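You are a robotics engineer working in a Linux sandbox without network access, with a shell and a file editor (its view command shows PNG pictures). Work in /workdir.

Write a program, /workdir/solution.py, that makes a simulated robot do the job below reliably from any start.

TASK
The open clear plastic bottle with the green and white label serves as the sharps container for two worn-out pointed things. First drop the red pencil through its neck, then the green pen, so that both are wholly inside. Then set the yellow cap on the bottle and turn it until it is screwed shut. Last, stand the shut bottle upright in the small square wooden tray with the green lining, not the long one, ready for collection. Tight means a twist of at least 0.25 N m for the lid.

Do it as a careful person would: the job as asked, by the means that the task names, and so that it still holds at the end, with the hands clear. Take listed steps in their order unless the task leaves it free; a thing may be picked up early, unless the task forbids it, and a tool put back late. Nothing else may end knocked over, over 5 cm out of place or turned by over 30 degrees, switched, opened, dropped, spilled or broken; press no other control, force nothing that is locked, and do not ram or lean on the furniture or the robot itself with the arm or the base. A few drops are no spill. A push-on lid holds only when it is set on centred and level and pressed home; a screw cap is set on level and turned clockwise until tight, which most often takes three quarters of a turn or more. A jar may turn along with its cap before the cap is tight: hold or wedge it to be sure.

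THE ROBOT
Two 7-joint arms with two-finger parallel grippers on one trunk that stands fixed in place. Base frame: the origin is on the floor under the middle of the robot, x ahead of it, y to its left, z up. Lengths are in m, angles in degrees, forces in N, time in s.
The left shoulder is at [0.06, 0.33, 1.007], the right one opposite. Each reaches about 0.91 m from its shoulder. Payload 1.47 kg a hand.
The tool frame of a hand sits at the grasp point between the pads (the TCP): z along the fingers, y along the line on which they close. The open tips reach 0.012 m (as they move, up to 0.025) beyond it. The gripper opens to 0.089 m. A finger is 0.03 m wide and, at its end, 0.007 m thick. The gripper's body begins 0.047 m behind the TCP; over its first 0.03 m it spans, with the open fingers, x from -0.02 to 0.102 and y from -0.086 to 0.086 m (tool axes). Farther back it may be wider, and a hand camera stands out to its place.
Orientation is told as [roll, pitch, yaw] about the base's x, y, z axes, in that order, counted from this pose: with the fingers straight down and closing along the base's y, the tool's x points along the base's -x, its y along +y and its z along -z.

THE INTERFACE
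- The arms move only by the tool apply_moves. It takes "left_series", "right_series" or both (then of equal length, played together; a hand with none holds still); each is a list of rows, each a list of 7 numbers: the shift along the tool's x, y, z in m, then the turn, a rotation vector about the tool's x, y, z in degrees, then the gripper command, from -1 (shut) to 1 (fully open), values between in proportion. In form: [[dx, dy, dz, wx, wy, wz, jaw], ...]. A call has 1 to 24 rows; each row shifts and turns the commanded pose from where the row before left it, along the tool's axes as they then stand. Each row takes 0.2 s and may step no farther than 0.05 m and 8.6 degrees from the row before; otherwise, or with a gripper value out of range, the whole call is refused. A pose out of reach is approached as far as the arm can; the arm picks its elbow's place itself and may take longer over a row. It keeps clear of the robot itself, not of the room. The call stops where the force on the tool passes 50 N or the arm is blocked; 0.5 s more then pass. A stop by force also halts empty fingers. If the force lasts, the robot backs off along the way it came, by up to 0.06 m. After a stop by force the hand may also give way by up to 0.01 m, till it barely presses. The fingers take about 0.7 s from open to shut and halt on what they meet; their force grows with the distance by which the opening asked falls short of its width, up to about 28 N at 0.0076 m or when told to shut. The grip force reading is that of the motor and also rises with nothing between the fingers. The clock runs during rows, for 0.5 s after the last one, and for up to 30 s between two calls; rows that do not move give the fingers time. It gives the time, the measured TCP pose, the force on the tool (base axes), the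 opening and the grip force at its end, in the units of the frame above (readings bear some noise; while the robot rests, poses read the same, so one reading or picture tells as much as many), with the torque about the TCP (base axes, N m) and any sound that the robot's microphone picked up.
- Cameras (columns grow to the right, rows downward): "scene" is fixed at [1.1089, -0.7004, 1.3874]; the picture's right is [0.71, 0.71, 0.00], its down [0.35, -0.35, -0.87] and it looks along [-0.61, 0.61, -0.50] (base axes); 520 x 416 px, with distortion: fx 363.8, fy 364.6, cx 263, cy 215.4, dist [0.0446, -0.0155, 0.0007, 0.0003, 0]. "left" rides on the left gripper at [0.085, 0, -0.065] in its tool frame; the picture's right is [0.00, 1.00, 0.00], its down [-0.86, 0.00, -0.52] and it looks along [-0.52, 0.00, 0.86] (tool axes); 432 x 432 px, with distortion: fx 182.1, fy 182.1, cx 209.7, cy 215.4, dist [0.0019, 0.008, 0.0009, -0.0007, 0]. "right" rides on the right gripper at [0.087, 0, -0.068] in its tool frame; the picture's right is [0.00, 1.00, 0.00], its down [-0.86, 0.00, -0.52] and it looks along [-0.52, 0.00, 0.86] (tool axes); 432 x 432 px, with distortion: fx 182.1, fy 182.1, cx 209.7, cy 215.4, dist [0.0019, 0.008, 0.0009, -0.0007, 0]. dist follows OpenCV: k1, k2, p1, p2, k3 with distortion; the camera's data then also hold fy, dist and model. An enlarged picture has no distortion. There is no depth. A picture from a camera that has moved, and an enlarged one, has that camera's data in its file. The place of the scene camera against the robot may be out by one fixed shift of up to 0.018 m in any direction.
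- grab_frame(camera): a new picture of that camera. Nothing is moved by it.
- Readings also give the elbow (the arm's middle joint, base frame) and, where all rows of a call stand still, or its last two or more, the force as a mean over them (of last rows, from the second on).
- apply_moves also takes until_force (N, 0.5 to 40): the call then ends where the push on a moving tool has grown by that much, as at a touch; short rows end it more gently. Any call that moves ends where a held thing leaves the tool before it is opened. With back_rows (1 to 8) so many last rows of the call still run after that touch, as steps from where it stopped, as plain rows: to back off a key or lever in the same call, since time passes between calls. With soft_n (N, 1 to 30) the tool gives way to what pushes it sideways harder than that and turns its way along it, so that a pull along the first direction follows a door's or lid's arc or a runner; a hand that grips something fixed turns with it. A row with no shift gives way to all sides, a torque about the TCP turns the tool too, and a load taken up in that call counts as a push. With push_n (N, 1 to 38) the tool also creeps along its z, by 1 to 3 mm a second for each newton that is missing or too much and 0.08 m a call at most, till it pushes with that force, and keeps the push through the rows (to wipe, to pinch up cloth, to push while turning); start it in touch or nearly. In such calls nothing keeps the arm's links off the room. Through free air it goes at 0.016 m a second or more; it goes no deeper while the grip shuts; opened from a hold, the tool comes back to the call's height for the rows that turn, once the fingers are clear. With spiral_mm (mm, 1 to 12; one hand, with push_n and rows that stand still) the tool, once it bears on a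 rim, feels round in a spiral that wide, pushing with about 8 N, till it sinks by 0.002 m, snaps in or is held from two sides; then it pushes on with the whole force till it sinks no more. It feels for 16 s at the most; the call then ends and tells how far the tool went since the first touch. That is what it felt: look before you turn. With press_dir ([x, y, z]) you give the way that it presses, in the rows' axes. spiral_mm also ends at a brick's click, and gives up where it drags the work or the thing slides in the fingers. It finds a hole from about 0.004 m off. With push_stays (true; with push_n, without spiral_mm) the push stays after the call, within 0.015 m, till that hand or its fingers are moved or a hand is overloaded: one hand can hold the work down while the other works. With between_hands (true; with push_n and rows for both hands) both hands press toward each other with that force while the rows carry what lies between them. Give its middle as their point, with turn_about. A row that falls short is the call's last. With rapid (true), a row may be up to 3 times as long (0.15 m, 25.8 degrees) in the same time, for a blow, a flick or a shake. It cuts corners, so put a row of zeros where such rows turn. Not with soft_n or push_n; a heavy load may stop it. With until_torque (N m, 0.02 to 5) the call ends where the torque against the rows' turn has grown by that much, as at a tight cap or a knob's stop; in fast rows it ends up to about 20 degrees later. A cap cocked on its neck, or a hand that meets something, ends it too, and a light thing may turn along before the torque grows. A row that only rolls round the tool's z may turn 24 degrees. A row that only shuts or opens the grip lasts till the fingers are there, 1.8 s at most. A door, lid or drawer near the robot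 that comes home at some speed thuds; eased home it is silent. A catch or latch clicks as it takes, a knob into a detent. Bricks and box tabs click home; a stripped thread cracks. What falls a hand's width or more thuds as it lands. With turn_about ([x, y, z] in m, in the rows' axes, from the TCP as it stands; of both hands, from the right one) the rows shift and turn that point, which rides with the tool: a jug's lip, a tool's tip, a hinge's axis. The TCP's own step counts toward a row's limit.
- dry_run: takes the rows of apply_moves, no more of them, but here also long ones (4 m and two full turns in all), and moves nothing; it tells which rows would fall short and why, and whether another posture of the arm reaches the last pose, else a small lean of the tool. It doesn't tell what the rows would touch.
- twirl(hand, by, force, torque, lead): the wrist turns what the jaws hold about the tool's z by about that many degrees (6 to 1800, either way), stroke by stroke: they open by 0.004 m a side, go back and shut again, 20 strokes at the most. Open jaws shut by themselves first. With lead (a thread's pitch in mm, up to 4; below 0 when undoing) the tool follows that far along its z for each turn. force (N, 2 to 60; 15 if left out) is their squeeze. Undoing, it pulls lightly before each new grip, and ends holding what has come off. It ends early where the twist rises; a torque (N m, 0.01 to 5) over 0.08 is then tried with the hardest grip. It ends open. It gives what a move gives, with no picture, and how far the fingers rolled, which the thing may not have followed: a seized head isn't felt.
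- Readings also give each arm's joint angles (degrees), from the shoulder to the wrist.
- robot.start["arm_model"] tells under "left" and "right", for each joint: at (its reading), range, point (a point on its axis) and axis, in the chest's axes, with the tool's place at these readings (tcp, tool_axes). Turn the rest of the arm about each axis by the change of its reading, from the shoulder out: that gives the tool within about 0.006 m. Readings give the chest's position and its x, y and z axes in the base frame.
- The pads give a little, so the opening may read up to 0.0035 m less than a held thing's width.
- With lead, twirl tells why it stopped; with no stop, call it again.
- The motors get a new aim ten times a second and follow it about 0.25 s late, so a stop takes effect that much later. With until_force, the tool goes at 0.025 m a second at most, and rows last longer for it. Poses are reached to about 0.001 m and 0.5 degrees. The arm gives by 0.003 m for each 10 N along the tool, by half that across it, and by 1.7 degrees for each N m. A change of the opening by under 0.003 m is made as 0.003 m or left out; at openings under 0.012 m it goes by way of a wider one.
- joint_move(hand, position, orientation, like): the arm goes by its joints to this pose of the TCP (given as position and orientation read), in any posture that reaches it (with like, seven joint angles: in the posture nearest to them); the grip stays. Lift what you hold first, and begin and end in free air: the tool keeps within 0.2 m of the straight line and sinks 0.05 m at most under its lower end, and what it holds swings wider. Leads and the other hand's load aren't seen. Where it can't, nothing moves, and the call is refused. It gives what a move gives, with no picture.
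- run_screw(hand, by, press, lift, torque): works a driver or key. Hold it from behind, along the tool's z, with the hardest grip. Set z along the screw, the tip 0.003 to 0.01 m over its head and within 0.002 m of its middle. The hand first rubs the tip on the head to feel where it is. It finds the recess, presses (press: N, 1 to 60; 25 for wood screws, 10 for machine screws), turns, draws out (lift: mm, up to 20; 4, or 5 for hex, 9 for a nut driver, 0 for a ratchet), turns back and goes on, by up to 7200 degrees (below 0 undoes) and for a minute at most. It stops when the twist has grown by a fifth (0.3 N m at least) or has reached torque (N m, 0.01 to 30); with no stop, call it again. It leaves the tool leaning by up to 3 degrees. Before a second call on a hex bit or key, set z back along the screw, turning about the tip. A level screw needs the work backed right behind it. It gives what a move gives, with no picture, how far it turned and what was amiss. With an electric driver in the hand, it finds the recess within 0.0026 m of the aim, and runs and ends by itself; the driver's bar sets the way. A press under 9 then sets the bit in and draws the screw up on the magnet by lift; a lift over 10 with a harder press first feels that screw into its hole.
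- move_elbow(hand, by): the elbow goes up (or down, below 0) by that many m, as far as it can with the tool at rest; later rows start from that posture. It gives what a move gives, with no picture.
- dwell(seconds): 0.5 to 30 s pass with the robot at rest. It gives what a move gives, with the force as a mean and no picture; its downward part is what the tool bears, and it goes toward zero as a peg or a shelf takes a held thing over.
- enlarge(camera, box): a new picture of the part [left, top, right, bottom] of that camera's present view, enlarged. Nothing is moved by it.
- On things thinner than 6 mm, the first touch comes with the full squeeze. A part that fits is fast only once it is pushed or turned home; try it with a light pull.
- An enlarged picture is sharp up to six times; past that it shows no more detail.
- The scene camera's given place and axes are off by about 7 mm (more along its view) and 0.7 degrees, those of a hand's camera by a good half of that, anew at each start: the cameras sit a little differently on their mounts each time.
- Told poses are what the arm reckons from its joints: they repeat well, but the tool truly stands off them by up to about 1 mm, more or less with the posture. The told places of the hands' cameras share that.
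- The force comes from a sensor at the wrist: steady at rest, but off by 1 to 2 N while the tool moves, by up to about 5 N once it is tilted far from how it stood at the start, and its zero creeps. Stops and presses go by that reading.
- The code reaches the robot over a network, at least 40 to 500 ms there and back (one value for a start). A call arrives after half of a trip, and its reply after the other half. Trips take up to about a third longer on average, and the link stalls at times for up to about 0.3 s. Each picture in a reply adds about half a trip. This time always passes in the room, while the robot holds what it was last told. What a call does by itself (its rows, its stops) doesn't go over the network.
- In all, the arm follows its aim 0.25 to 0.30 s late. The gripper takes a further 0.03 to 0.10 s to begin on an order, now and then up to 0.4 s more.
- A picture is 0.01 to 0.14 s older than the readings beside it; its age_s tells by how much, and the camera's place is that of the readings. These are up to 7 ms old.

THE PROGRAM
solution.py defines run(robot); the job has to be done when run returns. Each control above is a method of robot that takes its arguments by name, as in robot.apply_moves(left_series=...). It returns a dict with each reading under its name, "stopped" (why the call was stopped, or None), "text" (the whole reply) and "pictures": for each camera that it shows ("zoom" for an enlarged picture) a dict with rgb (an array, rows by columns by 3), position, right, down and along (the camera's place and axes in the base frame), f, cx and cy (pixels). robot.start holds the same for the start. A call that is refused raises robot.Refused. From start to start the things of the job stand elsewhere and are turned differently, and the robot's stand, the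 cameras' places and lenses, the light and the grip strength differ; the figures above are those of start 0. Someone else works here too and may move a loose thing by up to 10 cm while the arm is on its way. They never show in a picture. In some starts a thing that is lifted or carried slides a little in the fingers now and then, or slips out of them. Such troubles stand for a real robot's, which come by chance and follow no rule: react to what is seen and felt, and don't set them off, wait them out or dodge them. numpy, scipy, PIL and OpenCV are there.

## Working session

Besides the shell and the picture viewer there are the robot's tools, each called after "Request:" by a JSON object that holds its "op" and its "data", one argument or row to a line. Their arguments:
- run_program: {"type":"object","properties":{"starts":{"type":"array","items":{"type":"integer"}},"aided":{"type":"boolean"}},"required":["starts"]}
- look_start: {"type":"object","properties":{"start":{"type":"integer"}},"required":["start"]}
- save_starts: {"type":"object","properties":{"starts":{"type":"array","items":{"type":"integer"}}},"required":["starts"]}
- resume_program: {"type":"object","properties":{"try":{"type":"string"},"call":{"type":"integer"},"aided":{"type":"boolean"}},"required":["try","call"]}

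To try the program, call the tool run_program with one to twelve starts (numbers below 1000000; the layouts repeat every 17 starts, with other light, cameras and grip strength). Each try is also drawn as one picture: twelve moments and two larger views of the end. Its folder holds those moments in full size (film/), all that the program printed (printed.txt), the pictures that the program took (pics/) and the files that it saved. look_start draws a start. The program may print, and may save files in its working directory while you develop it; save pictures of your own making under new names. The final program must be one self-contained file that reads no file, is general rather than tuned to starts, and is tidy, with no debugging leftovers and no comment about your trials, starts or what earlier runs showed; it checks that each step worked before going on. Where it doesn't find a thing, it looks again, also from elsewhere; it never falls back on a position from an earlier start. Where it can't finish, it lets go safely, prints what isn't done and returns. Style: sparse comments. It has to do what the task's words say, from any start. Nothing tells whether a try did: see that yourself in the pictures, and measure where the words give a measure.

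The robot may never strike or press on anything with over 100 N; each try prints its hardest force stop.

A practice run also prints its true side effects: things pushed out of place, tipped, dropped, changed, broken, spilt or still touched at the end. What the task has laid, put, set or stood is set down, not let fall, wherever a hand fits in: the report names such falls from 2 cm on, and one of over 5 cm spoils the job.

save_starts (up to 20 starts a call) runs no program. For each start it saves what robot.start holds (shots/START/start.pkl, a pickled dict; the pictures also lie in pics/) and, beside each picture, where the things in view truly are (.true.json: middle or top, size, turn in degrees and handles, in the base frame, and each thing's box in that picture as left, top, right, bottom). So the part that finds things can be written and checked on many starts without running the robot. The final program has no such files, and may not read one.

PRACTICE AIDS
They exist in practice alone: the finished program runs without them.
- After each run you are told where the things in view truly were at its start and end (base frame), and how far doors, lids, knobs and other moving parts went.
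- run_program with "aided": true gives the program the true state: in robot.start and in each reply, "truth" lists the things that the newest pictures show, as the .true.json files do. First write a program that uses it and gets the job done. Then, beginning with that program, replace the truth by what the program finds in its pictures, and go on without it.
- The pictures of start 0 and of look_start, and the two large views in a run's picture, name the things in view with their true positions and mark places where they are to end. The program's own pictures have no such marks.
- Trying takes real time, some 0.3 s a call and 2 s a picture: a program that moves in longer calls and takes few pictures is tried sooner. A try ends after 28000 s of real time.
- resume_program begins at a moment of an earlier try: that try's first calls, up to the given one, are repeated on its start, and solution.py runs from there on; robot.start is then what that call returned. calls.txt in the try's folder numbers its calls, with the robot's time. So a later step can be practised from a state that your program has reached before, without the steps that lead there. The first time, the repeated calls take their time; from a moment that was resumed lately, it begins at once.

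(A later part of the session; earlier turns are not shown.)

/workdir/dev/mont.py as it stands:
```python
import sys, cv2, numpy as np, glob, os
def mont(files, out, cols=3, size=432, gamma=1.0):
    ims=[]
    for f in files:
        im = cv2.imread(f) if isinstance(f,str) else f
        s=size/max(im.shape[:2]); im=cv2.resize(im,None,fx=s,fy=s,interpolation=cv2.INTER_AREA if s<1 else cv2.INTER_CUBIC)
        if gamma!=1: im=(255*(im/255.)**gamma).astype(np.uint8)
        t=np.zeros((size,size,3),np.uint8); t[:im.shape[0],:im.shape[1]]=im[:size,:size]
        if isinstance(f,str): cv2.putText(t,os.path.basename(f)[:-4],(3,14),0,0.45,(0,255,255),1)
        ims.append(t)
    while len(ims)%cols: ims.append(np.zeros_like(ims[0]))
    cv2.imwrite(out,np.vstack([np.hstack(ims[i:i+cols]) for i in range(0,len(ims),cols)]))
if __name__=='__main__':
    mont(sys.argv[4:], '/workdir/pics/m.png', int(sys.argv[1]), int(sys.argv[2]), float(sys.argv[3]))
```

View /workdir/pics/m.png

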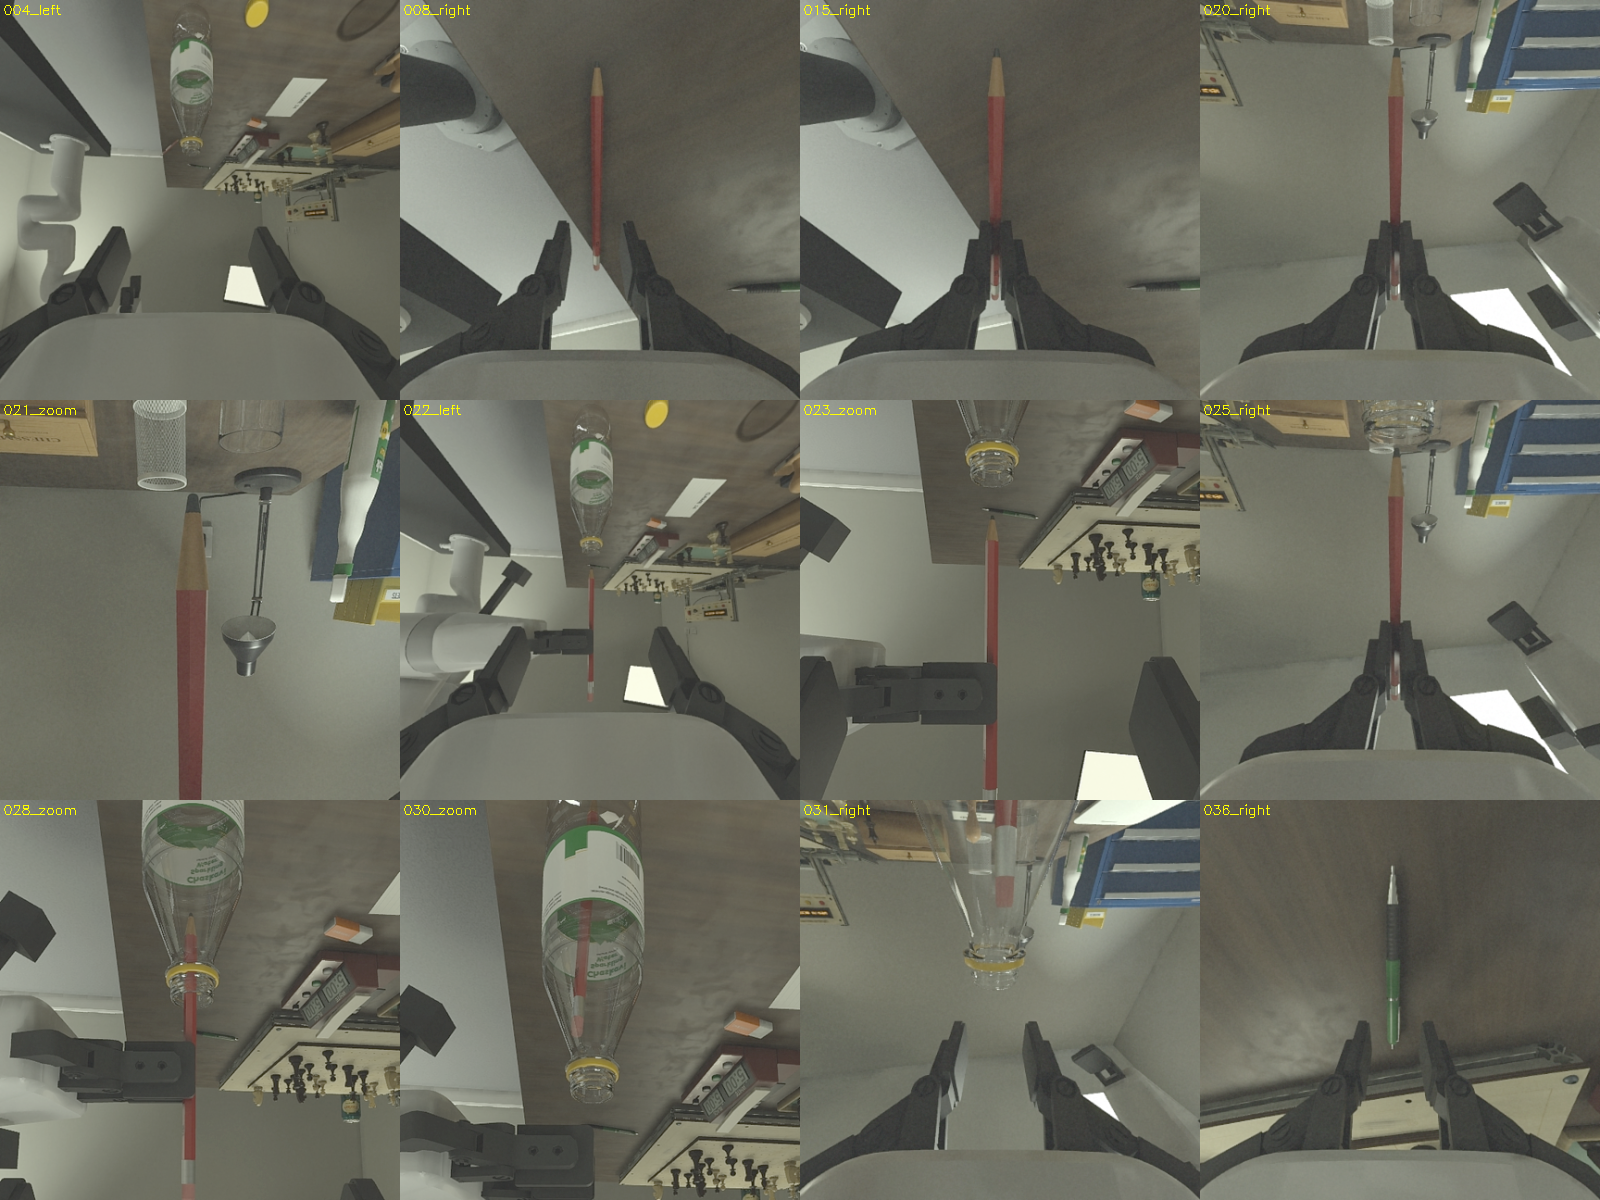

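```bash
mkdir -p /workdir/dev/src && cd /workdir/dev/src && cat > p1.py <<'E'
"""Drop the pencil and the pen into the bottle, screw its cap on and stand it in the square tray."""
import itertools
from collections import namedtuple

import cv2
import numpy as np
from scipy import ndimage
from scipy.optimize import least_squares
from scipy.spatial.transform import Rotation

HANDS = ('left', 'right')
SIDE = {'left': 1, 'right': -1}
OTHER = {'left': 'right', 'right': 'left'}
UP = np.array([0.0, 0.0, 1.0])
POINT_DOWN = np.diag([-1.0, 1.0, -1.0])
FULL_GAP = 0.0889

TABLE = 0.75
TRAVEL = TABLE + 0.28
BOTTLE_RADIUS = 0.032
MOUTH = TABLE + 0.213
RING_RADIUS, RING_LOW, RING_HIGH = 0.015, TABLE + 0.1972, TABLE + 0.2017
CAP_RADIUS, CAP_HEIGHT = 0.01555, 0.012
TRAY_INNER, TRAY_OUTER, TRAY_FLOOR, TRAY_RIM = 0.037, 0.043, TABLE + 0.005, TABLE + 0.016

# Distances run from the tip; band is the coloured part of the barrel.
Stick = namedtuple('Stick', 'name colour length radius band grip')
PENCIL = Stick('pencil', 'red', 0.172, 0.0038, (0.014, 0.149), 0.095)
PEN = Stick('pen', 'green', 0.142, 0.005, (0.053, 0.135), 0.085)


class Trouble(Exception):
    """A step could not be done."""


def heading(degrees):
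    a = np.radians(degrees)
    return np.stack([np.cos(a), np.sin(a), np.zeros_like(a)], -1)


def bearing(vector):
    return np.degrees(np.arctan2(vector[1], vector[0]))


def wrap(degrees):
    return (degrees + 180) % 360 - 180


def at(point, z):
    return np.array([point[0], point[1], z])


def apart(a, b):
    return np.hypot(a[0] - b[0], a[1] - b[1])


def pose(point, yaw, lean=0.0, toward=0.0):
    """Position, yaw, and the fingers' lean out of the plumb line as a level vector in degrees."""
    return np.r_[point, yaw, lean * heading(toward)[:2]]


def swing(lean):
    return Rotation.from_rotvec([lean[1], -lean[0], 0], degrees=True).as_matrix()


def tool_axes(q):
    return swing(q[4:]) @ Rotation.from_euler('z', q[3], degrees=True).as_matrix() @ POINT_DOWN

E
cat > p3.py <<'E'

class Rig:
    """The two arms and their cameras."""

    def __init__(self, robot):
        self.robot = robot
        self.state = dict(robot.start)
        self.jaw = {h: 1.0 for h in HANDS}
        self.mount = {h: np.zeros(6) for h in HANDS}
        self.shoulder, self.lens, self.white, self.yaw = {}, {}, {}, {}
        for h in HANDS:
            picture = robot.start['pictures'][h]
            self.shoulder[h] = np.add(self.state['chest position'], self.state['arm_model'][h]['point'][0])
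            self.yaw[h] = self.unwound(h, self.position(h), self.state[h + '_orientation'][2])
            # The pale gripper body at the picture's foot serves as the white reference.
            body = np.median(picture['rgb'][400:, 130:300].reshape(-1, 3), 0) + 1.0
            self.white[h] = body / body[1]
            axes = self.axes(h)
            self.lens[h] = dict(picture, position=axes.T @ (picture['position'] - self.position(h)),
                                **{k: axes.T @ picture[k] for k in ('right', 'down', 'along')})

    def call(self, control, **arguments):
        reply = getattr(self.robot, control)(**arguments)
        self.state.update(reply)
        return reply

    def position(self, hand):
        return np.array(self.state[hand + '_position'], float)

    def axes(self, hand):
        return Rotation.from_euler('xyz', self.state[hand + '_orientation'], degrees=True).as_matrix() @ POINT_DOWN

    def gap(self, hand):
        return self.state[hand + '_finger_gap']

    def pose(self, hand):
        axes = self.axes(hand)
        lean = np.degrees(np.arccos(np.clip(-axes[2, 2], -1, 1))) * heading(bearing(axes[:, 2]))[:2]
        yaw = bearing(swing(lean).T @ -axes[:, 0])
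        return np.r_[self.position(hand), self.yaw[hand] + wrap(yaw - self.yaw[hand]), lean]

    def outward(self, hand, point):
        return bearing(point[:2] - self.shoulder[hand][:2])

    def unwound(self, hand, point, yaw, margin=0):
        """The yaw as the wrist can take it: its one turn begins and ends facing outward."""
        out = self.outward(hand, point)
        return out + np.clip((yaw - out) % 360, margin, 360 - margin)

    def stretch(self, hand, q):
        """How far the wrist is from the shoulder at this pose."""
        fingers = tool_axes(q)[:, 2]
        arm = q[:3] - 0.247 * fingers - self.shoulder[hand]
        along = arm @ fingers
        return np.hypot(along, np.linalg.norm(arm - along * fingers) - 0.076)

    def within_reach(self, hand, q):
        q = q.copy()
        while self.stretch(hand, q) > 0.632 and np.hypot(*q[4:]) < 60:
            q[4:] += 0.5 * heading(self.outward(hand, q))[:2]
        return q

    def track(self, hand, stops, step):
        poses, last = [], self.pose(hand)
        for q in stops:
            shift, turn = np.linalg.norm((q - last)[:3]), np.linalg.norm((q - last)[3:])
            count = int(max(shift / step, turn / 7.5)) + 1
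            poses += [self.within_reach(hand, last + (q - last) * (i + 1) / count) for i in range(count)]
            last = q
        return poses

    def play(self, routes, step=0.04, **options):
        """Takes each hand through its poses; gives why it was stopped, if it was."""
        tracks = {h: self.track(h, stops, step) for h, stops in routes.items()}
        total, done = max(map(len, tracks.values())), 0
        while done < total:
            last = {h: self.pose(h) for h in tracks}
            rows, count = {h: [] for h in tracks}, 0
            while done < total and count < 24:
                goal = {h: t[min(done, len(t) - 1)] for h, t in tracks.items()}
                share = min(row_share(last[h], goal[h]) for h in tracks)
                for h in tracks:
                    q = last[h] + share * (goal[h] - last[h])
                    rows[h].append(row(last[h], q) + [self.jaw[h]])
                    last[h] = q
                done, count = done + (share == 1), count + 1
            stopped = self.call('apply_moves', **{h + '_series': r for h, r in rows.items()}, **options)['stopped']
            for h in tracks:
                self.rewind(h, last[h], stopped)
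            if stopped:
                return stopped
        return None

    def rewind(self, hand, aim, stopped):
        self.yaw[hand] = self.yaw[hand] if stopped else aim[3]
        self.yaw[hand] = self.pose(hand)[3]

    def move(self, hand, *stops, **options):
        stopped = self.play({hand: stops}, **options)
        miss = self.pose(hand) - self.within_reach(hand, stops[-1])  #dbg
        print(f"{self.state['time']:.1f} move {hand} {np.round(stops[-1], 3).tolist()} miss {np.round(miss * [1e3, 1e3, 1e3, 1, 1, 1], 1).tolist()} j {np.round(self.state[hand + '_joint angles']).astype(int).tolist()} {stopped or ''}")  #dbg
        return stopped

    def roll(self, hand, yaw):
        """Turns the hand about its own axis."""
        by = self.pose(hand)[3] - yaw
        count = int(abs(by) / 20) + 1
        stopped = self.call('apply_moves', **{hand + '_series': [[0, 0, 0, 0, 0, by / count, self.jaw[hand]]] * count})['stopped']
        self.rewind(hand, [0, 0, 0, yaw], stopped)

    def set_gap(self, hand, gap):
        self.jaw[hand] = float(np.clip(2 * gap / FULL_GAP - 1, -1, 1))

    def grip(self, hand, gap):
        self.set_gap(hand, gap)
        return self.call('apply_moves', **{hand + '_series': [[0, 0, 0, 0, 0, 0, self.jaw[hand]]]})

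    def picture(self, hand, box):
        return self.call('enlarge', camera=hand, box=[int(v) for v in box])['pictures']['zoom']

    def view(self, hand, picture):
        return View(picture, self.mount[hand], self.white[hand])

    def look(self, hand, point, radius):
        """An enlarged view of the ball of this radius about the point."""
        lens = self.lens[hand]
        seen = self.axes(hand).T @ (point - self.position(hand)) - lens['position']
        u, v, depth = (seen @ lens[k] for k in ('right', 'down', 'along'))
        depth = max(depth, 0.02)
        size = lens['rgb'].shape[0]
        half = int(np.clip(lens['f'] * radius * np.linalg.norm(seen) / depth ** 2, size / 12, size / 2))
        u, v = np.clip([lens['cx'] + lens['f'] * u / depth, lens['cy'] + lens['f'] * v / depth], half, size - half)
        return self.view(hand, self.picture(hand, [u - half, v - half, u + half, v + half]))

    def viewpoint(self, hand, eye, yaw, lean=0.0, toward=0.0):
        """The pose that puts the hand's camera at eye."""
        q = pose(eye, yaw, lean, toward)
        q[:3] -= tool_axes(q) @ self.lens[hand]['position']
        q[3] = self.unwound(hand, q, yaw)
        return q


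def row(a, b):
    axes = tool_axes(a)
    turn = Rotation.from_matrix(axes.T @ tool_axes(b)).as_rotvec(degrees=True)
    return [float(v) for v in np.r_[axes.T @ (b - a)[:3], turn]]


def row_share(a, b):
    """The part of the way from a to b that one row can take."""
    share = 1
    while True:
        step = row(a, a + share * (b - a))
        if np.linalg.norm(step[:3]) < 0.049 and np.linalg.norm(step[3:]) < 8.5:
            return share
        share *= 0.8

E
cat > p2.py <<'E'

class View:
    def __init__(self, picture, mount, white):
        pass
E
cat > ../x1.py <<'E'

def run(robot):
    r = Rig(robot)
    B = [t for t in robot.start.get('truth', []) if t['name'] == 'water bottle']
    def both(f, boxes):
        qs = {h: f(h, SIDE[h]) for h in HANDS}
        st = r.play({h: [q, q] for h, q in qs.items()})
        for h in HANDS:
            print(r.state['time'], h, np.round(qs[h], 3), np.round(r.pose(h) - qs[h], 4), r.state[h + '_joint angles'], st)
            for b in boxes: r.picture(h, b)
    def P(h, p, yaw, lean, toward): return pose(p, r.unwound(h, np.array(p), yaw), lean, toward)
    wide = [[0, 0, 244, 244], [188, 0, 432, 244]]
    both(lambda h, s: P(h, [0.57, 0.19 * s, 1.17], 5 * s, 0, 0), wide)
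    both(lambda h, s: P(h, [0.56, 0.18 * s, 1.06], 90 * s, 15, -60 * s), wide)
    both(lambda h, s: P(h, [0.60, 0.22 * s, 1.08], 180 * s, 25, 0), wide)
    both(lambda h, s: P(h, [0.55, 0.24 * s, 1.12], 270 * s, 15, 45 * s), wide)
    B = np.array(B[0]['centre'])
    al = r.outward('right', B) + 45
    ring = at(B, 0.95)
    r.move('right', P('right', [0.5, -0.3, 1.12], 90, 0, 0))
    r.move('left', P('left', [0.45, 0.25, 1.12], 0, 0, 0))
    obs = r.viewpoint('left', ring - 0.24 * heading(al - 90) + 0.14 * UP, al - 90, 38, al - 90)
    r.move('left', obs)
    r.look('left', ring, 0.05)
    hov = at(B, MOUTH + 0.125) - 0.022 * heading(al)
    r.move('right', P('right', hov - 0.1 * heading(al), al, 0, al))
    r.move('right', P('right', hov - 0.1 * heading(al), al, 90, al))
    r.move('right', P('right', hov, al, 90, al))
    r.look('left', ring + 0.06 * UP, 0.11)
    r.call('grab_frame', camera='scene')
    r.move('right', P('right', hov - 0.06 * UP, al, 90, al))
    r.move('right', P('right', hov - 0.12 * heading(al), al, 90, al))
    r.move('right', P('right', at(B, 0.865) - 0.12 * heading(al), al, 70, al))
    r.look('right', ring, 0.05)
    r.move('right', P('right', at(B, 0.865) - 0.008 * heading(al), al, 70, al), step=0.015)
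    r.look('left', ring - 0.08 * UP, 0.14)
    r.grip('right', 0.055)
    r.move('left', P('left', at(B, 1.04), r.outward('left', B) + 60, 0, 0))
    r.look('left', ring, 0.03)
    r.roll('left', r.pose('left')[3] + 180)
    r.look('left', ring, 0.03)
    r.call('grab_frame', camera='scene')
E
cat p1.py p2.py p3.py ../x1.py > /workdir/solution.py; cd /workdir; python3 -c "import solution"
```

```text
(no output)
```

Request:
{"op": "run_program", "data": {
  "starts": [0,2,7,14],
  "aided": true
}}

```text
start 0: the program ran to its end; ended at 47 s after 42 calls; force stops 0; side effects: water is still touched; picture: runs/008_start0/film.png
truly, at the start (base frame, m): pencil middle [0.446, -0.298, 0.754], turned 65.0 degrees; water bottle middle [0.489, 0.134, 0.856], turned 25.0 degrees; pen middle [0.603, -0.491, 0.755], turned 164.0 degrees; weighing tray top [0.626, 0.301, 0.755], turned -93.0 degrees
truly, at the end (base frame, m): pencil middle [0.446, -0.298, 0.754], turned 65.0 degrees; water bottle middle [0.488, 0.135, 0.857], turned 25.0 degrees; pen middle [0.603, -0.491, 0.755], turned 164.0 degrees; weighing tray top [0.626, 0.301, 0.755], turned -93.0 degrees; lid middle [0.58, 0.17, 0.756], turned -90.0 degrees; weighing tray middle [0.626, 0.301, 0.758], turned -93.0 degrees; score card middle [0.76, 0.01, 0.75], turned -86.0 degrees; eraser middle [0.715, -0.085, 0.756], turned -15.0 degrees; sponge middle [0.75, 0.315, 0.766]; clock minutes button middle [0.721, -0.159, 0.771], slid to -0.0 (shut 0.0, open 0.003); rubber stamp middle [0.87, 0.14, 0.789], turned -80.0 degrees; clock start button middle [0.721, -0.198, 0.771], slid to -0.0 (shut 0.0, open 0.003); clock reset button middle [0.721, -0.237, 0.771], slid to -0.0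 (shut 0.0, open 0.003); clock rocker middle [0.769, -0.22, 0.813], turned to -6.0 degrees (shut -6.0, open 6.0)
truly, parts that move: clock rocker turns from -6 (shut) to 6 (open) degrees: -6 at the start, -6 to -6 on the way, -6 at the end; clock start button slides from 0 (shut) to 3 (open) mm: -0 at the start, -0 to -0 on the way, -0 at the end; clock minutes button slides from 0 (shut) to 3 (open) mm: -0 at the start, -0 to -0 on the way, -0 at the end; clock reset button slides from 0 (shut) to 3 (open) mm: -0 at the start, -0 to -0 on the way, -0 at the end; clock power switch slides from 0 (shut) to 14 (open) mm: 14 at the start, 14 to 14 on the way, 14 at the end; battery lid turns from 0 (shut) to 88 (open) degrees: -0 at the start, -0 to -0 on the way, -0 at the end; battery lid catch slides from 0 (shut) to 9 (open) mm: 0 at the start, 0 to 0 on the way, 0 at the end; kitchen scale tare button slides from 0 (shut) to 2 (open) mm: -0 at the start, -0 to -0 on the way, -0 at the end
[  0.56   0.18   1.06  90.     7.5  -12.99] [ 0.000e+00 -3.000e-04  6.000e-04  3.155e-01  3.322e-01 -2.080e-01] [54.0, -0.5, -41.6, 105.5, 12.0, 64.8, -81.5] None
5.5 right [ 5.600e-01 -1.800e-01  1.060e+00  2.700e+02  7.500e+00  1.299e+01] [-5.000e-04 -1.000e-04  8.000e-04 -2.739e-01  2.950e-02  1.117e-01] [68.4, -0.5, -56.0, 105.3, 11.8, 65.2, -81.4] None
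9.2 left [  0.6    0.22   1.08 180.    25.     0.  ] [-8.000e-04 -8.000e-04 -1.000e-04  4.470e-02  1.999e-01  2.066e-01] [54.4, -5.9, -39.2, 112.2, -13.4, 48.6, 21.4] None
9.2 right [  0.6   -0.22   1.08 180.    25.     0.  ] [ 0.000e+00 -1.000e-04  4.000e-04  1.555e-01  1.005e-01 -1.189e-01] [64.8, -6.7, -49.1, 111.7, -15.2, 49.2, 22.3] None
12.9 left [5.5000e-01 2.4000e-01 1.1200e+00 2.7000e+02 1.0607e+01 1.0607e+01] [ 0.0005  0.0008  0.0004  0.0047  0.0708 -0.0439] [48.1, -2.5, -30.9, 96.9, -14.7, 78.3, 109.3] None
12.9 right [  0.55   -0.24    1.12   90.     10.607 -10.607] [ 0.0002  0.     -0.0005 -0.0762  0.1515 -0.1719] [56.5, -2.8, -38.8, 97.1, -15.6, 78.3, 110.0] None
14.4 move right [0.5, -0.3, 1.12, 90.0, 0.0, 0.0] miss [-0.1, -0.3, 0.5, 0.2, -0.1, 0.4] j [58, -10, -48, 99, -7, 88, 100] 
22.9 move left [0.45, 0.25, 1.12, 0.0, 0.0, 0.0] miss [0.0, 0.0, -0.7, 0.1, 0.1, 0.1] j [83, -30, -52, 106, -23, 93, -146] 
24.7 move left [0.357, 0.128, 1.092, 2.238, 37.971, 1.484] miss [-0.1, -0.3, 0.3, -0.1, 0.1, -0.2] j [72, -46, -14, 144, -47, 68, -105] 
27.0 move right [0.494, 0.012, 1.088, 92.238, -0.0, 0.0] miss [0.7, -0.5, -0.3, -0.1, 0.1, -0.2] j [66, 19, -36, 77, 11, 88, 119] 
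30.3 move right [0.494, 0.012, 1.088, 92.238, -3.515, 89.931] miss [-0.7, 0.0, -0.6, -0.1, 0.1, 0.2] j [51, 7, -39, 124, 100, 85, 50] 
32.2 move right [0.49, 0.112, 1.088, 92.238, -3.515, 89.931] miss [0.0, -0.3, -0.4, 0.0, -0.1, 0.2] j [60, 14, -36, 117, 110, 78, 52] 
33.5 move right [0.49, 0.112, 1.028, 92.238, -3.515, 89.931] miss [0.3, -0.7, 0.1, 0.1, -0.2, -0.4] j [57, 20, -34, 118, 113, 82, 46] 
36.1 move right [0.495, -0.008, 1.088, 92.238, -3.515, 89.931] miss [-0.4, 0.5, 0.1, -0.3, 0.5, 0.0] j [49, 6, -40, 124, 98, 87, 51] 
37.9 move right [0.494, 0.014, 0.865, 92.238, -2.734, 69.947] miss [0.0, 0.5, -0.6, 0.4, -0.3, -0.0] j [53, 30, -39, 123, 101, 80, 37] 
40.1 move right [0.489, 0.126, 0.865, 92.238, -2.734, 69.947] miss [-0.9, 0.1, 0.0, -0.1, 0.2, -0.1] j [60, 34, -32, 114, 111, 70, 42] 
44.0 move left [0.489, 0.134, 1.04, 35.434, 0.0, 0.0] miss [0.6, 0.8, 0.3, 0.2, -0.0, 0.2] j [77, -2, -52, 106, -2, 75, -118]

start 2: the program ran to its end; ended at 54 s after 42 calls; force stops 0; side effects: water is still touched; picture: runs/008_start2/film.png
truly, at the start (base frame, m): pencil middle [0.618, 0.032, 0.754], turned -151.0 degrees; water bottle middle [0.636, -0.135, 0.856], turned -13.0 degrees; pen middle [0.615, -0.325, 0.755], turned 104.0 degrees; weighing tray top [0.586, 0.314, 0.755], turned 156.0 degrees
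truly, at the end (base frame, m): pencil middle [0.618, 0.032, 0.754], turned -151.0 degrees; water bottle middle [0.636, -0.134, 0.857], turned -13.0 degrees; pen middle [0.615, -0.325, 0.755], turned 104.0 degrees; weighing tray top [0.586, 0.314, 0.755], turned 156.0 degrees; eraser middle [0.765, -0.135, 0.756], turned -15.0 degrees; clock minutes button middle [0.771, -0.209, 0.771], slid to -0.0 (shut 0.0, open 0.003); clock rocker middle [0.819, -0.27, 0.813], turned to -6.0 degrees (shut -6.0, open 6.0); score card middle [0.81, -0.04, 0.75], turned -86.0 degrees; chess clock middle [0.813, -0.27, 0.779], turned -90.0 degrees; battery lid middle [0.86, -0.27, 0.778], turned to -0.0 degrees (shut 0.0, open 88.0); lid middle [0.63, 0.12, 0.756], turned -90.0 degrees; battery lid catch middle [0.866, -0.308, 0.781], slid to 0.0 (shut 0.0, open 0.009); black queen middle [0.975, -0.12, 0.788], turned -90.0 degrees; white queen middle [0.99, -0.17, 0.788], turned -90.0 degrees; rubber stamp middle [0.92, 0.09, 0.789], turned -80.0 degrees; ink pad lid middle [0.989, 0.095, 0.769], turned to -0.0 degrees (shut 0.0, open 130.0)
truly, parts that move: clock rocker turns from -6 (shut) to 6 (open) degrees: -6 at the start, -6 to -6 on the way, -6 at the end; clock minutes button slides from 0 (shut) to 3 (open) mm: -0 at the start, -0 to -0 on the way, -0 at the end; clock start button slides from 0 (shut) to 3 (open) mm: -0 at the start, -0 to -0 on the way, -0 at the end; battery lid turns from 0 (shut) to 88 (open) degrees: -0 at the start, -0 to -0 on the way, -0 at the end; kitchen scale tare button slides from 0 (shut) to 2 (open) mm: -0 at the start, -0 to -0 on the way, -0 at the end; battery lid catch slides from 0 (shut) to 9 (open) mm: 0 at the start, 0 to 0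 on the way, 0 at the end; clock reset button slides from 0 (shut) to 3 (open) mm: -0 at the start, -0 to -0 on the way, -0 at the end; clock power switch slides from 0 (shut) to 14 (open) mm: 14 at the start, 14 to 14 on the way, 14 at the end
4 0.0996] [48.7, 21.4, -48.7, 62.0, 16.4, 103.0, -169.3] None
6.8 left [  0.56   0.18   1.06  90.     7.5  -12.99] [ 0.0006 -0.0011  0.0006  0.2557 -0.0713 -0.0133] [39.7, 0.0, -27.4, 104.9, 12.2, 65.4, -81.7] None
6.8 right [ 5.600e-01 -1.800e-01  1.060e+00  2.700e+02  7.500e+00  1.299e+01] [-0.001   0.     -0.0003  0.0396 -0.0381 -0.0478] [67.8, -0.4, -55.4, 105.3, 11.7, 65.3, -81.6] None
11.7 left [  0.6    0.22   1.08 180.    25.     0.  ] [ 0.0001  0.0003 -0.0004  0.0779 -0.0999 -0.0598] [35.5, -4.6, -21.4, 111.9, -9.8, 48.5, 18.7] None
11.7 right [  0.6   -0.22   1.08 180.    25.     0.  ] [ 0.0002 -0.0003  0.0009 -0.2     0.0998 -0.0876] [64.0, -6.6, -48.4, 111.7, -14.9, 49.1, 22.3] None
16.5 left [5.5000e-01 2.4000e-01 1.1200e+00 2.7000e+02 1.0607e+01 1.0607e+01] [-0.0003 -0.0005  0.      0.0862  0.2535 -0.0261] [31.6, -2.4, -14.6, 97.3, -14.1, 78.0, 109.1] None
16.5 right [  0.55   -0.24    1.12   90.     10.607 -10.607] [ 0.0003 -0.0002 -0.0005  0.186   0.007   0.0803] [55.9, -2.6, -38.4, 97.0, -15.2, 78.4, 109.5] None
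19.1 move right [0.5, -0.3, 1.12, 90.0, 0.0, 0.0] miss [-0.2, 0.1, 0.5, -0.4, 0.1, -0.0] j [52, -9, -43, 99, -6, 88, 100] 
28.0 move left [0.45, 0.25, 1.12, 0.0, 0.0, 0.0] miss [-0.4, 0.1, 0.2, -0.2, -0.0, -0.2] j [52, -18, -33, 107, -10, 88, -160] 
30.5 move left [0.519, -0.077, 1.09, -26.276, 34.074, -16.822] miss [1.4, -0.1, 0.5, 0.5, 0.1, 0.4] j [61, 2, -17, 110, -19, 34, -149] 
32.5 move right [0.582, -0.244, 1.088, 63.724, 0.0, 0.0] miss [-0.5, -0.5, -0.9, 0.2, -0.1, -0.0] j [47, 14, -44, 84, 10, 86, 119] 
35.9 move right [0.582, -0.244, 1.088, 63.724, 39.843, 80.7] miss [0.5, 0.1, 0.8, 0.0, 0.1, -0.2] j [48, 6, -66, 128, 99, 87, 50] 
37.2 move right [0.626, -0.155, 1.088, 63.724, 39.843, 80.7] miss [-0.2, -0.1, -0.6, 0.2, 0.0, -0.1] j [53, 14, -61, 122, 112, 82, 52] 
39.0 move right [0.626, -0.155, 1.028, 63.724, 39.843, 80.7] miss [-0.8, 0.4, -0.4, -0.0, -0.1, 0.1] j [49, 23, -58, 124, 117, 90, 47] 
40.6 move right [0.573, -0.262, 1.088, 63.724, 39.843, 80.7] miss [0.1, -0.2, 0.5, -0.1, -0.1, 0.1] j [46, 5, -68, 128, 96, 89, 50] 
42.5 move right [0.583, -0.243, 0.865, 63.724, 30.989, 62.767] miss [0.6, -0.2, -0.5, -0.2, 0.2, 0.1] j [40, 36, -58, 128, 107, 91, 37] 
45.2 move right [0.632, -0.142, 0.865, 63.724, 30.989, 62.767] miss [-0.6, 0.8, 0.0, -0.2, 0.3, -0.1] j [47, 38, -51, 120, 117, 80, 43] 
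50.1 move left [0.636, -0.135, 1.04, 21.094, 0.0, 0.0] miss [0.3, 0.2, 0.3, -0.1, 0.1, 0.0] j [48, 44, -19, 49, 15, 68, -126]

start 7: the program ran to its end; ended at 55 s after 42 calls; force stops 0; side effects: water is still touched; picture: runs/008_start7/film.png
truly, at the start (base frame, m): pencil middle [0.65, -0.119, 0.754], turned 100.0 degrees; water bottle middle [0.524, 0.022, 0.856], turned -62.0 degrees; pen middle [0.573, -0.432, 0.755], turned -51.0 degrees; weighing tray top [0.581, 0.299, 0.755], turned 8.0 degrees
truly, at the end (base frame, m): pencil middle [0.65, -0.119, 0.754], turned 100.0 degrees; water bottle middle [0.524, 0.023, 0.857], turned -62.0 degrees; pen middle [0.573, -0.432, 0.755], turned -51.0 degrees; weighing tray top [0.581, 0.299, 0.755], turned 8.0 degrees; lid middle [0.63, 0.17, 0.756], turned -90.0 degrees; eraser middle [0.765, -0.085, 0.756], turned -15.0 degrees; score card middle [0.81, 0.01, 0.75], turned -86.0 degrees; weighing tray middle [0.581, 0.299, 0.758], turned 8.0 degrees; clock start button middle [0.771, -0.198, 0.771], slid to -0.0 (shut 0.0, open 0.003); clock reset button middle [0.771, -0.237, 0.771], slid to -0.0 (shut 0.0, open 0.003); clock rocker middle [0.819, -0.22, 0.813], turned to -6.0 degrees (shut -6.0, open 6.0); chess clock middle [0.813, -0.22, 0.779], turned -90.0 degrees; clock power switch middle [0.771, -0.285, 0.772], slid to 0.014 (shut 0.0, open 0.014); battery lid middle [0.86, -0.22, 0.778], turned to -0.0 degrees (shut 0.0, open 88.0); sponge middle [0.8, 0.315, 0.766]; rubber stamp middle [0.92, 0.14, 0.789], turned -80.0 degrees
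truly, parts that move: clock rocker turns from -6 (shut) to 6 (open) degrees: -6 at the start, -6 to -6 on the way, -6 at the end; clock start button slides from 0 (shut) to 3 (open) mm: -0 at the start, -0 to -0 on the way, -0 at the end; clock reset button slides from 0 (shut) to 3 (open) mm: -0 at the start, -0 to -0 on the way, -0 at the end; clock minutes button slides from 0 (shut) to 3 (open) mm: -0 at the start, -0 to -0 on the way, -0 at the end; clock power switch slides from 0 (shut) to 14 (open) mm: 14 at the start, 14 to 14 on the way, 14 at the end; battery lid turns from 0 (shut) to 88 (open) degrees: -0 at the start, -0 to -0 on the way, -0 at the end; battery lid catch slides from 0 (shut) to 9 (open) mm: 0 at the start, 0 to 0 on the way, 0 at the end; kitchen scale tare button slides from 0 (shut) to 2 (open) mm: -0 at the start, -0 to -0 on the way, -0 at the end
3.1, -169.5] None
6.9 left [  0.56   0.18   1.06  90.     7.5  -12.99] [ 0.0012 -0.0002 -0.0003  0.0718  0.0853  0.0615] [42.5, 0.1, -30.2, 105.0, 12.2, 65.2, -81.9] None
6.9 right [ 5.600e-01 -1.800e-01  1.060e+00  2.700e+02  7.500e+00  1.299e+01] [-0.0004  0.0005 -0.0004 -0.0718  0.0853 -0.0615] [68.3, -0.5, -55.8, 105.4, 11.6, 65.0, -81.4] None
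11.8 left [  0.6    0.22   1.08 180.    25.     0.  ] [-2.000e-04  2.000e-04  3.000e-04  2.555e-01  1.006e-01 -7.510e-02] [37.9, -4.8, -23.7, 112.0, -10.3, 48.4, 19.4] None
11.8 right [  0.6   -0.22   1.08 180.    25.     0.  ] [ 0.0005  0.0002  0.0002 -0.0777  0.1001  0.0595] [65.1, -6.7, -49.4, 111.7, -14.9, 49.1, 22.3] None
16.7 left [5.5000e-01 2.4000e-01 1.1200e+00 2.7000e+02 1.0607e+01 1.0607e+01] [-3.000e-04 -1.000e-04 -1.000e-04 -1.582e-01 -1.938e-01 -1.774e-01] [33.7, -2.2, -16.9, 96.9, -13.9, 78.4, 108.7] None
16.7 right [  0.55   -0.24    1.12   90.     10.607 -10.607] [-1.000e-04 -2.000e-04  1.000e-04  1.955e-01 -9.400e-02 -1.183e-01] [56.8, -2.6, -39.2, 96.8, -15.3, 78.7, 109.6] None
19.6 move right [0.5, -0.3, 1.12, 90.0, 0.0, 0.0] miss [-0.3, -0.1, 0.3, -0.1, -0.1, 0.0] j [52, -9, -44, 99, -6, 88, 99] 
28.5 move left [0.45, 0.25, 1.12, 0.0, 0.0, 0.0] miss [0.2, 0.3, 0.1, 0.2, -0.2, -0.0] j [54, -18, -35, 106, -10, 89, -159] 
30.4 move left [0.395, 0.038, 1.09, -7.811, 37.647, -5.165] miss [0.9, 0.4, -0.1, 0.1, -0.1, 0.1] j [53, -28, -2, 135, -36, 49, -118] 
32.7 move right [0.507, -0.099, 1.088, 82.189, 0.0, 0.0] miss [-0.2, -0.5, 1.2, -0.2, 0.0, 0.2] j [57, 6, -32, 91, 3, 84, 123] 
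36.0 move right [0.507, -0.099, 1.088, 82.189, 12.232, 89.165] miss [-0.1, 0.4, -0.6, -0.0, 0.1, -0.1] j [74, -5, -74, 132, 92, 80, 49] 
37.4 move right [0.521, 0.0, 1.088, 82.189, 12.232, 89.165] miss [-0.3, -0.0, 0.5, 0.2, -0.2, -0.2] j [81, 8, -70, 127, 108, 80, 50] 
39.3 move right [0.521, 0.0, 1.028, 82.189, 12.232, 89.165] miss [-0.1, -0.0, -0.7, 0.1, 0.0, 0.2] j [72, 20, -63, 129, 115, 91, 45] 
41.7 move right [0.505, -0.119, 1.088, 82.189, 12.232, 89.165] miss [-0.1, 2.6, -0.9, 0.0, -0.0, 0.0] j [75, -7, -76, 132, 89, 81, 49] 
44.4 move right [0.508, -0.097, 0.865, 82.189, 9.514, 69.35] miss [0.3, -3.0, 1.1, -0.4, 0.0, 0.0] j [61, 34, -62, 132, 104, 93, 35] 
47.3 move right [0.523, 0.014, 0.865, 82.189, 9.514, 69.35] miss [-0.6, 0.6, 0.6, 0.5, -0.0, 0.0] j [69, 37, -55, 125, 116, 82, 41] 
51.7 move left [0.524, 0.022, 1.04, 26.404, 0.0, 0.0] miss [-0.1, 0.3, 1.5, 0.4, 0.4, 0.1] j [47, 16, -16, 85, 4, 79, -122]

start 14: the program ran to its end; ended at 73 s after 42 calls; force stops 0; side effects: water is still touched; picture: runs/008_start14/film.png
truly, at the start (base frame, m): pencil middle [0.553, -0.075, 0.754], turned -108.0 degrees; water bottle middle [0.732, 0.171, 0.856], turned 126.0 degrees; pen middle [0.623, -0.323, 0.755], turned -102.0 degrees; weighing tray top [0.651, 0.315, 0.755], turned 118.0 degrees
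truly, at the end (base frame, m): pencil middle [0.553, -0.075, 0.754], turned -108.0 degrees; water bottle middle [0.732, 0.171, 0.857], turned 127.0 degrees; pen middle [0.623, -0.323, 0.755], turned -102.0 degrees; weighing tray top [0.651, 0.315, 0.755], turned 118.0 degrees; lid middle [0.63, 0.22, 0.756], turned -90.0 degrees; score card middle [0.81, 0.06, 0.75], turned -86.0 degrees; weighing tray middle [0.651, 0.315, 0.758], turned 118.0 degrees; rubber stamp middle [0.92, 0.19, 0.789], turned -80.0 degrees; eraser middle [0.765, -0.035, 0.756], turned -15.0 degrees; sponge middle [0.8, 0.365, 0.766]; ink pad lid middle [0.989, 0.195, 0.769], turned to -0.0 degrees (shut 0.0, open 130.0); ink pad middle [0.989, 0.195, 0.757], turned -90.0 degrees; clock minutes button middle [0.771, -0.109, 0.771], slid to -0.0 (shut 0.0, open 0.003); black queen middle [0.975, -0.02, 0.788], turned -90.0 degrees; clock start button middle [0.771, -0.148, 0.771], slid to -0.0 (shut 0.0, open 0.003); clock rocker middle [0.819, -0.17, 0.813], turned to -6.0 degrees (shut -6.0, open 6.0)
truly, parts that move: clock rocker turns from -6 (shut) to 6 (open) degrees: -6 at the start, -6 to -6 on the way, -6 at the end; clock reset button slides from 0 (shut) to 3 (open) mm: -0 at the start, -0 to -0 on the way, -0 at the end; clock start button slides from 0 (shut) to 3 (open) mm: -0 at the start, -0 to -0 on the way, -0 at the end; clock power switch slides from 0 (shut) to 14 (open) mm: 14 at the start, 14 to 14 on the way, 14 at the end; clock minutes button slides from 0 (shut) to 3 (open) mm: -0 at the start, -0 to -0 on the way, -0 at the end; battery lid turns from 0 (shut) to 88 (open) degrees: -0 at the start, -0 to -0 on the way, -0 at the end; battery lid catch slides from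 0 (shut) to 9 (open) mm: 0 at the start, 0 to 0 on the way, 0 at the end; ink pad lid turns from 0 (shut) to 130 (open) degrees: -0 at the start, -0 to -0 on the way, -0 at the end
2.2, 5.0, 101.7, -162.5] None
9.2 left [  0.56   0.18   1.06  90.     7.5  -12.99] [-0.0002 -0.0008 -0.0002  0.0739 -0.0163 -0.1379] [42.5, -0.2, -30.2, 105.2, 12.2, 65.2, -81.8] None
9.2 right [ 5.600e-01 -1.800e-01  1.060e+00  2.700e+02  7.500e+00  1.299e+01] [-3.000e-04 -1.000e-04  5.000e-04  1.328e-01 -6.140e-02  6.460e-02] [30.4, -0.2, -18.1, 105.1, 12.2, 65.4, -82.0] None
15.9 left [  0.6    0.22   1.08 180.    25.     0.  ] [ 1.000e-04  5.000e-04  7.000e-04 -3.350e-02  3.000e-04  2.661e-01] [37.8, -4.7, -23.6, 111.8, -10.6, 48.6, 19.2] None
15.9 right [  0.6   -0.22   1.08 180.    25.     0.  ] [ 0.0006  0.0005 -0.0001  0.1     0.1     0.0438] [26.7, -4.4, -12.9, 111.9, -9.0, 48.2, 18.1] None
22.7 left [5.5000e-01 2.4000e-01 1.1200e+00 2.7000e+02 1.0607e+01 1.0607e+01] [ 0.0007  0.0001 -0.0002  0.014  -0.0298 -0.0433] [33.7, -2.1, -16.9, 96.9, -14.1, 78.3, 108.8] None
22.7 right [  0.55   -0.24    1.12   90.     10.607 -10.607] [-3.000e-04  1.000e-04  0.000e+00 -1.420e-02  7.140e-02  1.427e-01] [23.6, -2.3, -6.9, 97.3, -13.7, 78.0, 108.7] None
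27.5 move right [0.5, -0.3, 1.12, 90.0, 0.0, 0.0] miss [0.1, 0.3, 0.2, -0.3, -0.0, -0.3] j [18, -6, -13, 99, -2, 88, 96] 
37.0 move left [0.45, 0.25, 1.12, 0.0, 0.0, 0.0] miss [-0.1, 0.3, 0.2, 0.1, 0.1, -0.1] j [53, -18, -33, 107, -10, 88, -159] 
39.4 move left [0.602, 0.19, 1.089, -8.294, 37.603, -5.482] miss [-0.8, -0.7, -0.7, -0.4, -0.4, 0.3] j [53, -11, -36, 122, -22, 31, -157] 
44.1 move right [0.714, 0.05, 1.088, 81.706, 0.0, 0.0] miss [-0.2, -0.3, 1.6, 0.3, 0.0, 0.3] j [33, 41, -5, 50, 4, 62, 126] 
48.1 move right [0.714, 0.05, 1.088, 81.706, 12.983, 89.059] miss [-0.5, 0.3, -1.5, -0.2, 0.2, 0.2] j [-8, 45, 38, 76, 80, 54, 63] 
50.6 move right [0.729, 0.149, 1.088, 81.706, 12.983, 89.059] miss [1.0, -0.4, 1.1, -0.0, 0.3, -0.2] j [8, 56, 35, 55, 74, 46, 70] 
54.3 move right [0.729, 0.149, 1.028, 81.706, 12.983, 89.059] miss [-0.1, -0.2, 0.6, -0.0, 0.3, -0.2] j [6, 60, 36, 58, 76, 46, 63] 
56.1 move right [0.712, 0.03, 1.088, 81.706, 12.983, 89.059] miss [-0.3, 1.9, -2.1, -0.0, -0.5, 0.1] j [-11, 44, 38, 78, 79, 55, 63] 
58.5 move right [0.715, 0.052, 0.865, 81.706, 10.098, 69.268] miss [1.5, -1.3, 0.9, -0.2, 0.3, 0.3] j [0, 58, 28, 74, 68, 44, 60] 
61.9 move right [0.731, 0.163, 0.865, 81.706, 10.098, 69.268] miss [-0.4, 0.1, -0.3, 0.1, -0.2, -0.3] j [17, 72, 25, 48, 62, 41, 74] 
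68.0 move left [0.732, 0.171, 1.04, 46.688, 0.0, 0.0] miss [0.3, 1.2, 0.3, 0.4, 0.1, -0.2] j [30, 44, -36, 50, 26, 82, -130]
```

```bash
cd /workdir; ls runs/008_start7/pics | grep png | tr '\n' ' '; python3 dev/mont.py 6 300 0.6 $(ls runs/008_start7/pics/*.png | tail -n +4)
```

```text
000_left.png 000_right.png 000_scene.png 002_zoom.png 003_zoom.png 004_zoom.png 005_zoom.png 008_zoom.png 009_zoom.png 010_zoom.png 011_zoom.png 013_zoom.png 015_zoom.png 016_zoom.png 017_zoom.png 019_zoom.png 020_zoom.png 022_zoom.png 023_zoom.png 030_zoom.png 035_zoom.png 036_scene.png 041_zoom.png 043_zoom.png 047_zoom.png 050_zoom.png 051_scene.png 
```

View /workdir/pics/m.png

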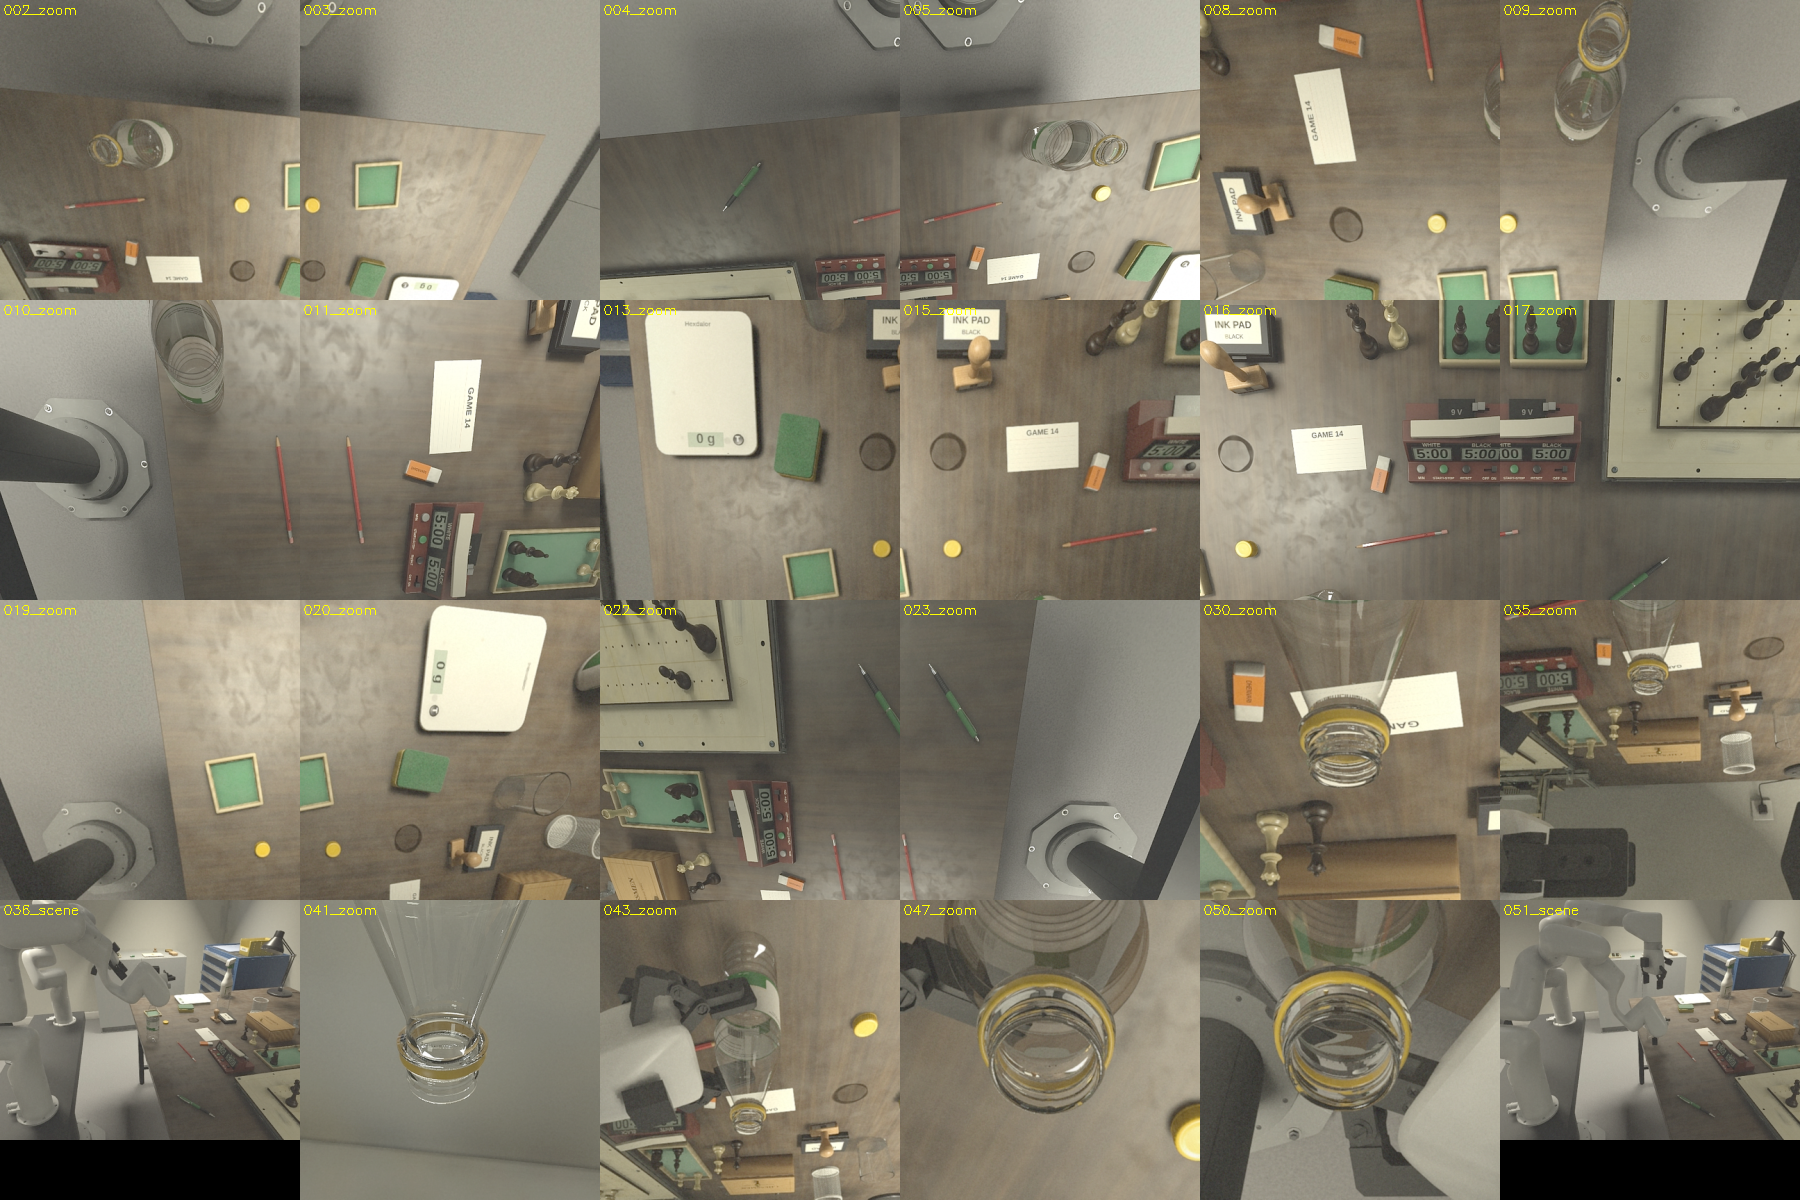

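```bash
cd /workdir; cat runs/008_start7/pics/030_zoom.json; echo; cat runs/008_start7/pics/000_left.json; echo; head -20 runs/008_start7/calls.txt
```

```text
{"position": [0.2866, 0.0549, 1.0901], "right": [0.1368, 0.9906, -0.0007], "down": [0.3535, -0.0481, 0.9342], "along": [0.9254, -0.128, -0.3568], "f": 1091.6, "cx": 220.0, "cy": 398.3, "age_s": 0.026}
{"position": [0.2655, 0.1721, 1.329], "right": [0.0023, 1.0, 0.0011], "down": [0.8551, -0.0024, 0.5185], "along": [0.5185, -0.0002, -0.8551], "f": 182.1, "cx": 209.7, "cy": 215.4, "fy": 182.1, "dist": [0.0019, 0.008, 0.0009, -0.0007, 0], "model": "radial", "age_s": 0.041}
1 2.2 s apply_moves
2 2.5 s enlarge
3 2.8 s enlarge
4 3.1 s enlarge
5 3.5 s enlarge
6 6.9 s apply_moves
7 7.2 s enlarge
8 7.5 s enlarge
9 7.8 s enlarge
10 8.2 s enlarge
11 11.8 s apply_moves
12 12.1 s enlarge
13 12.4 s enlarge
14 12.7 s enlarge
15 13.1 s enlarge
16 16.7 s apply_moves
17 17.0 s enlarge
18 17.3 s enlarge
19 17.6 s enlarge
20 18.0 s enlarge
```

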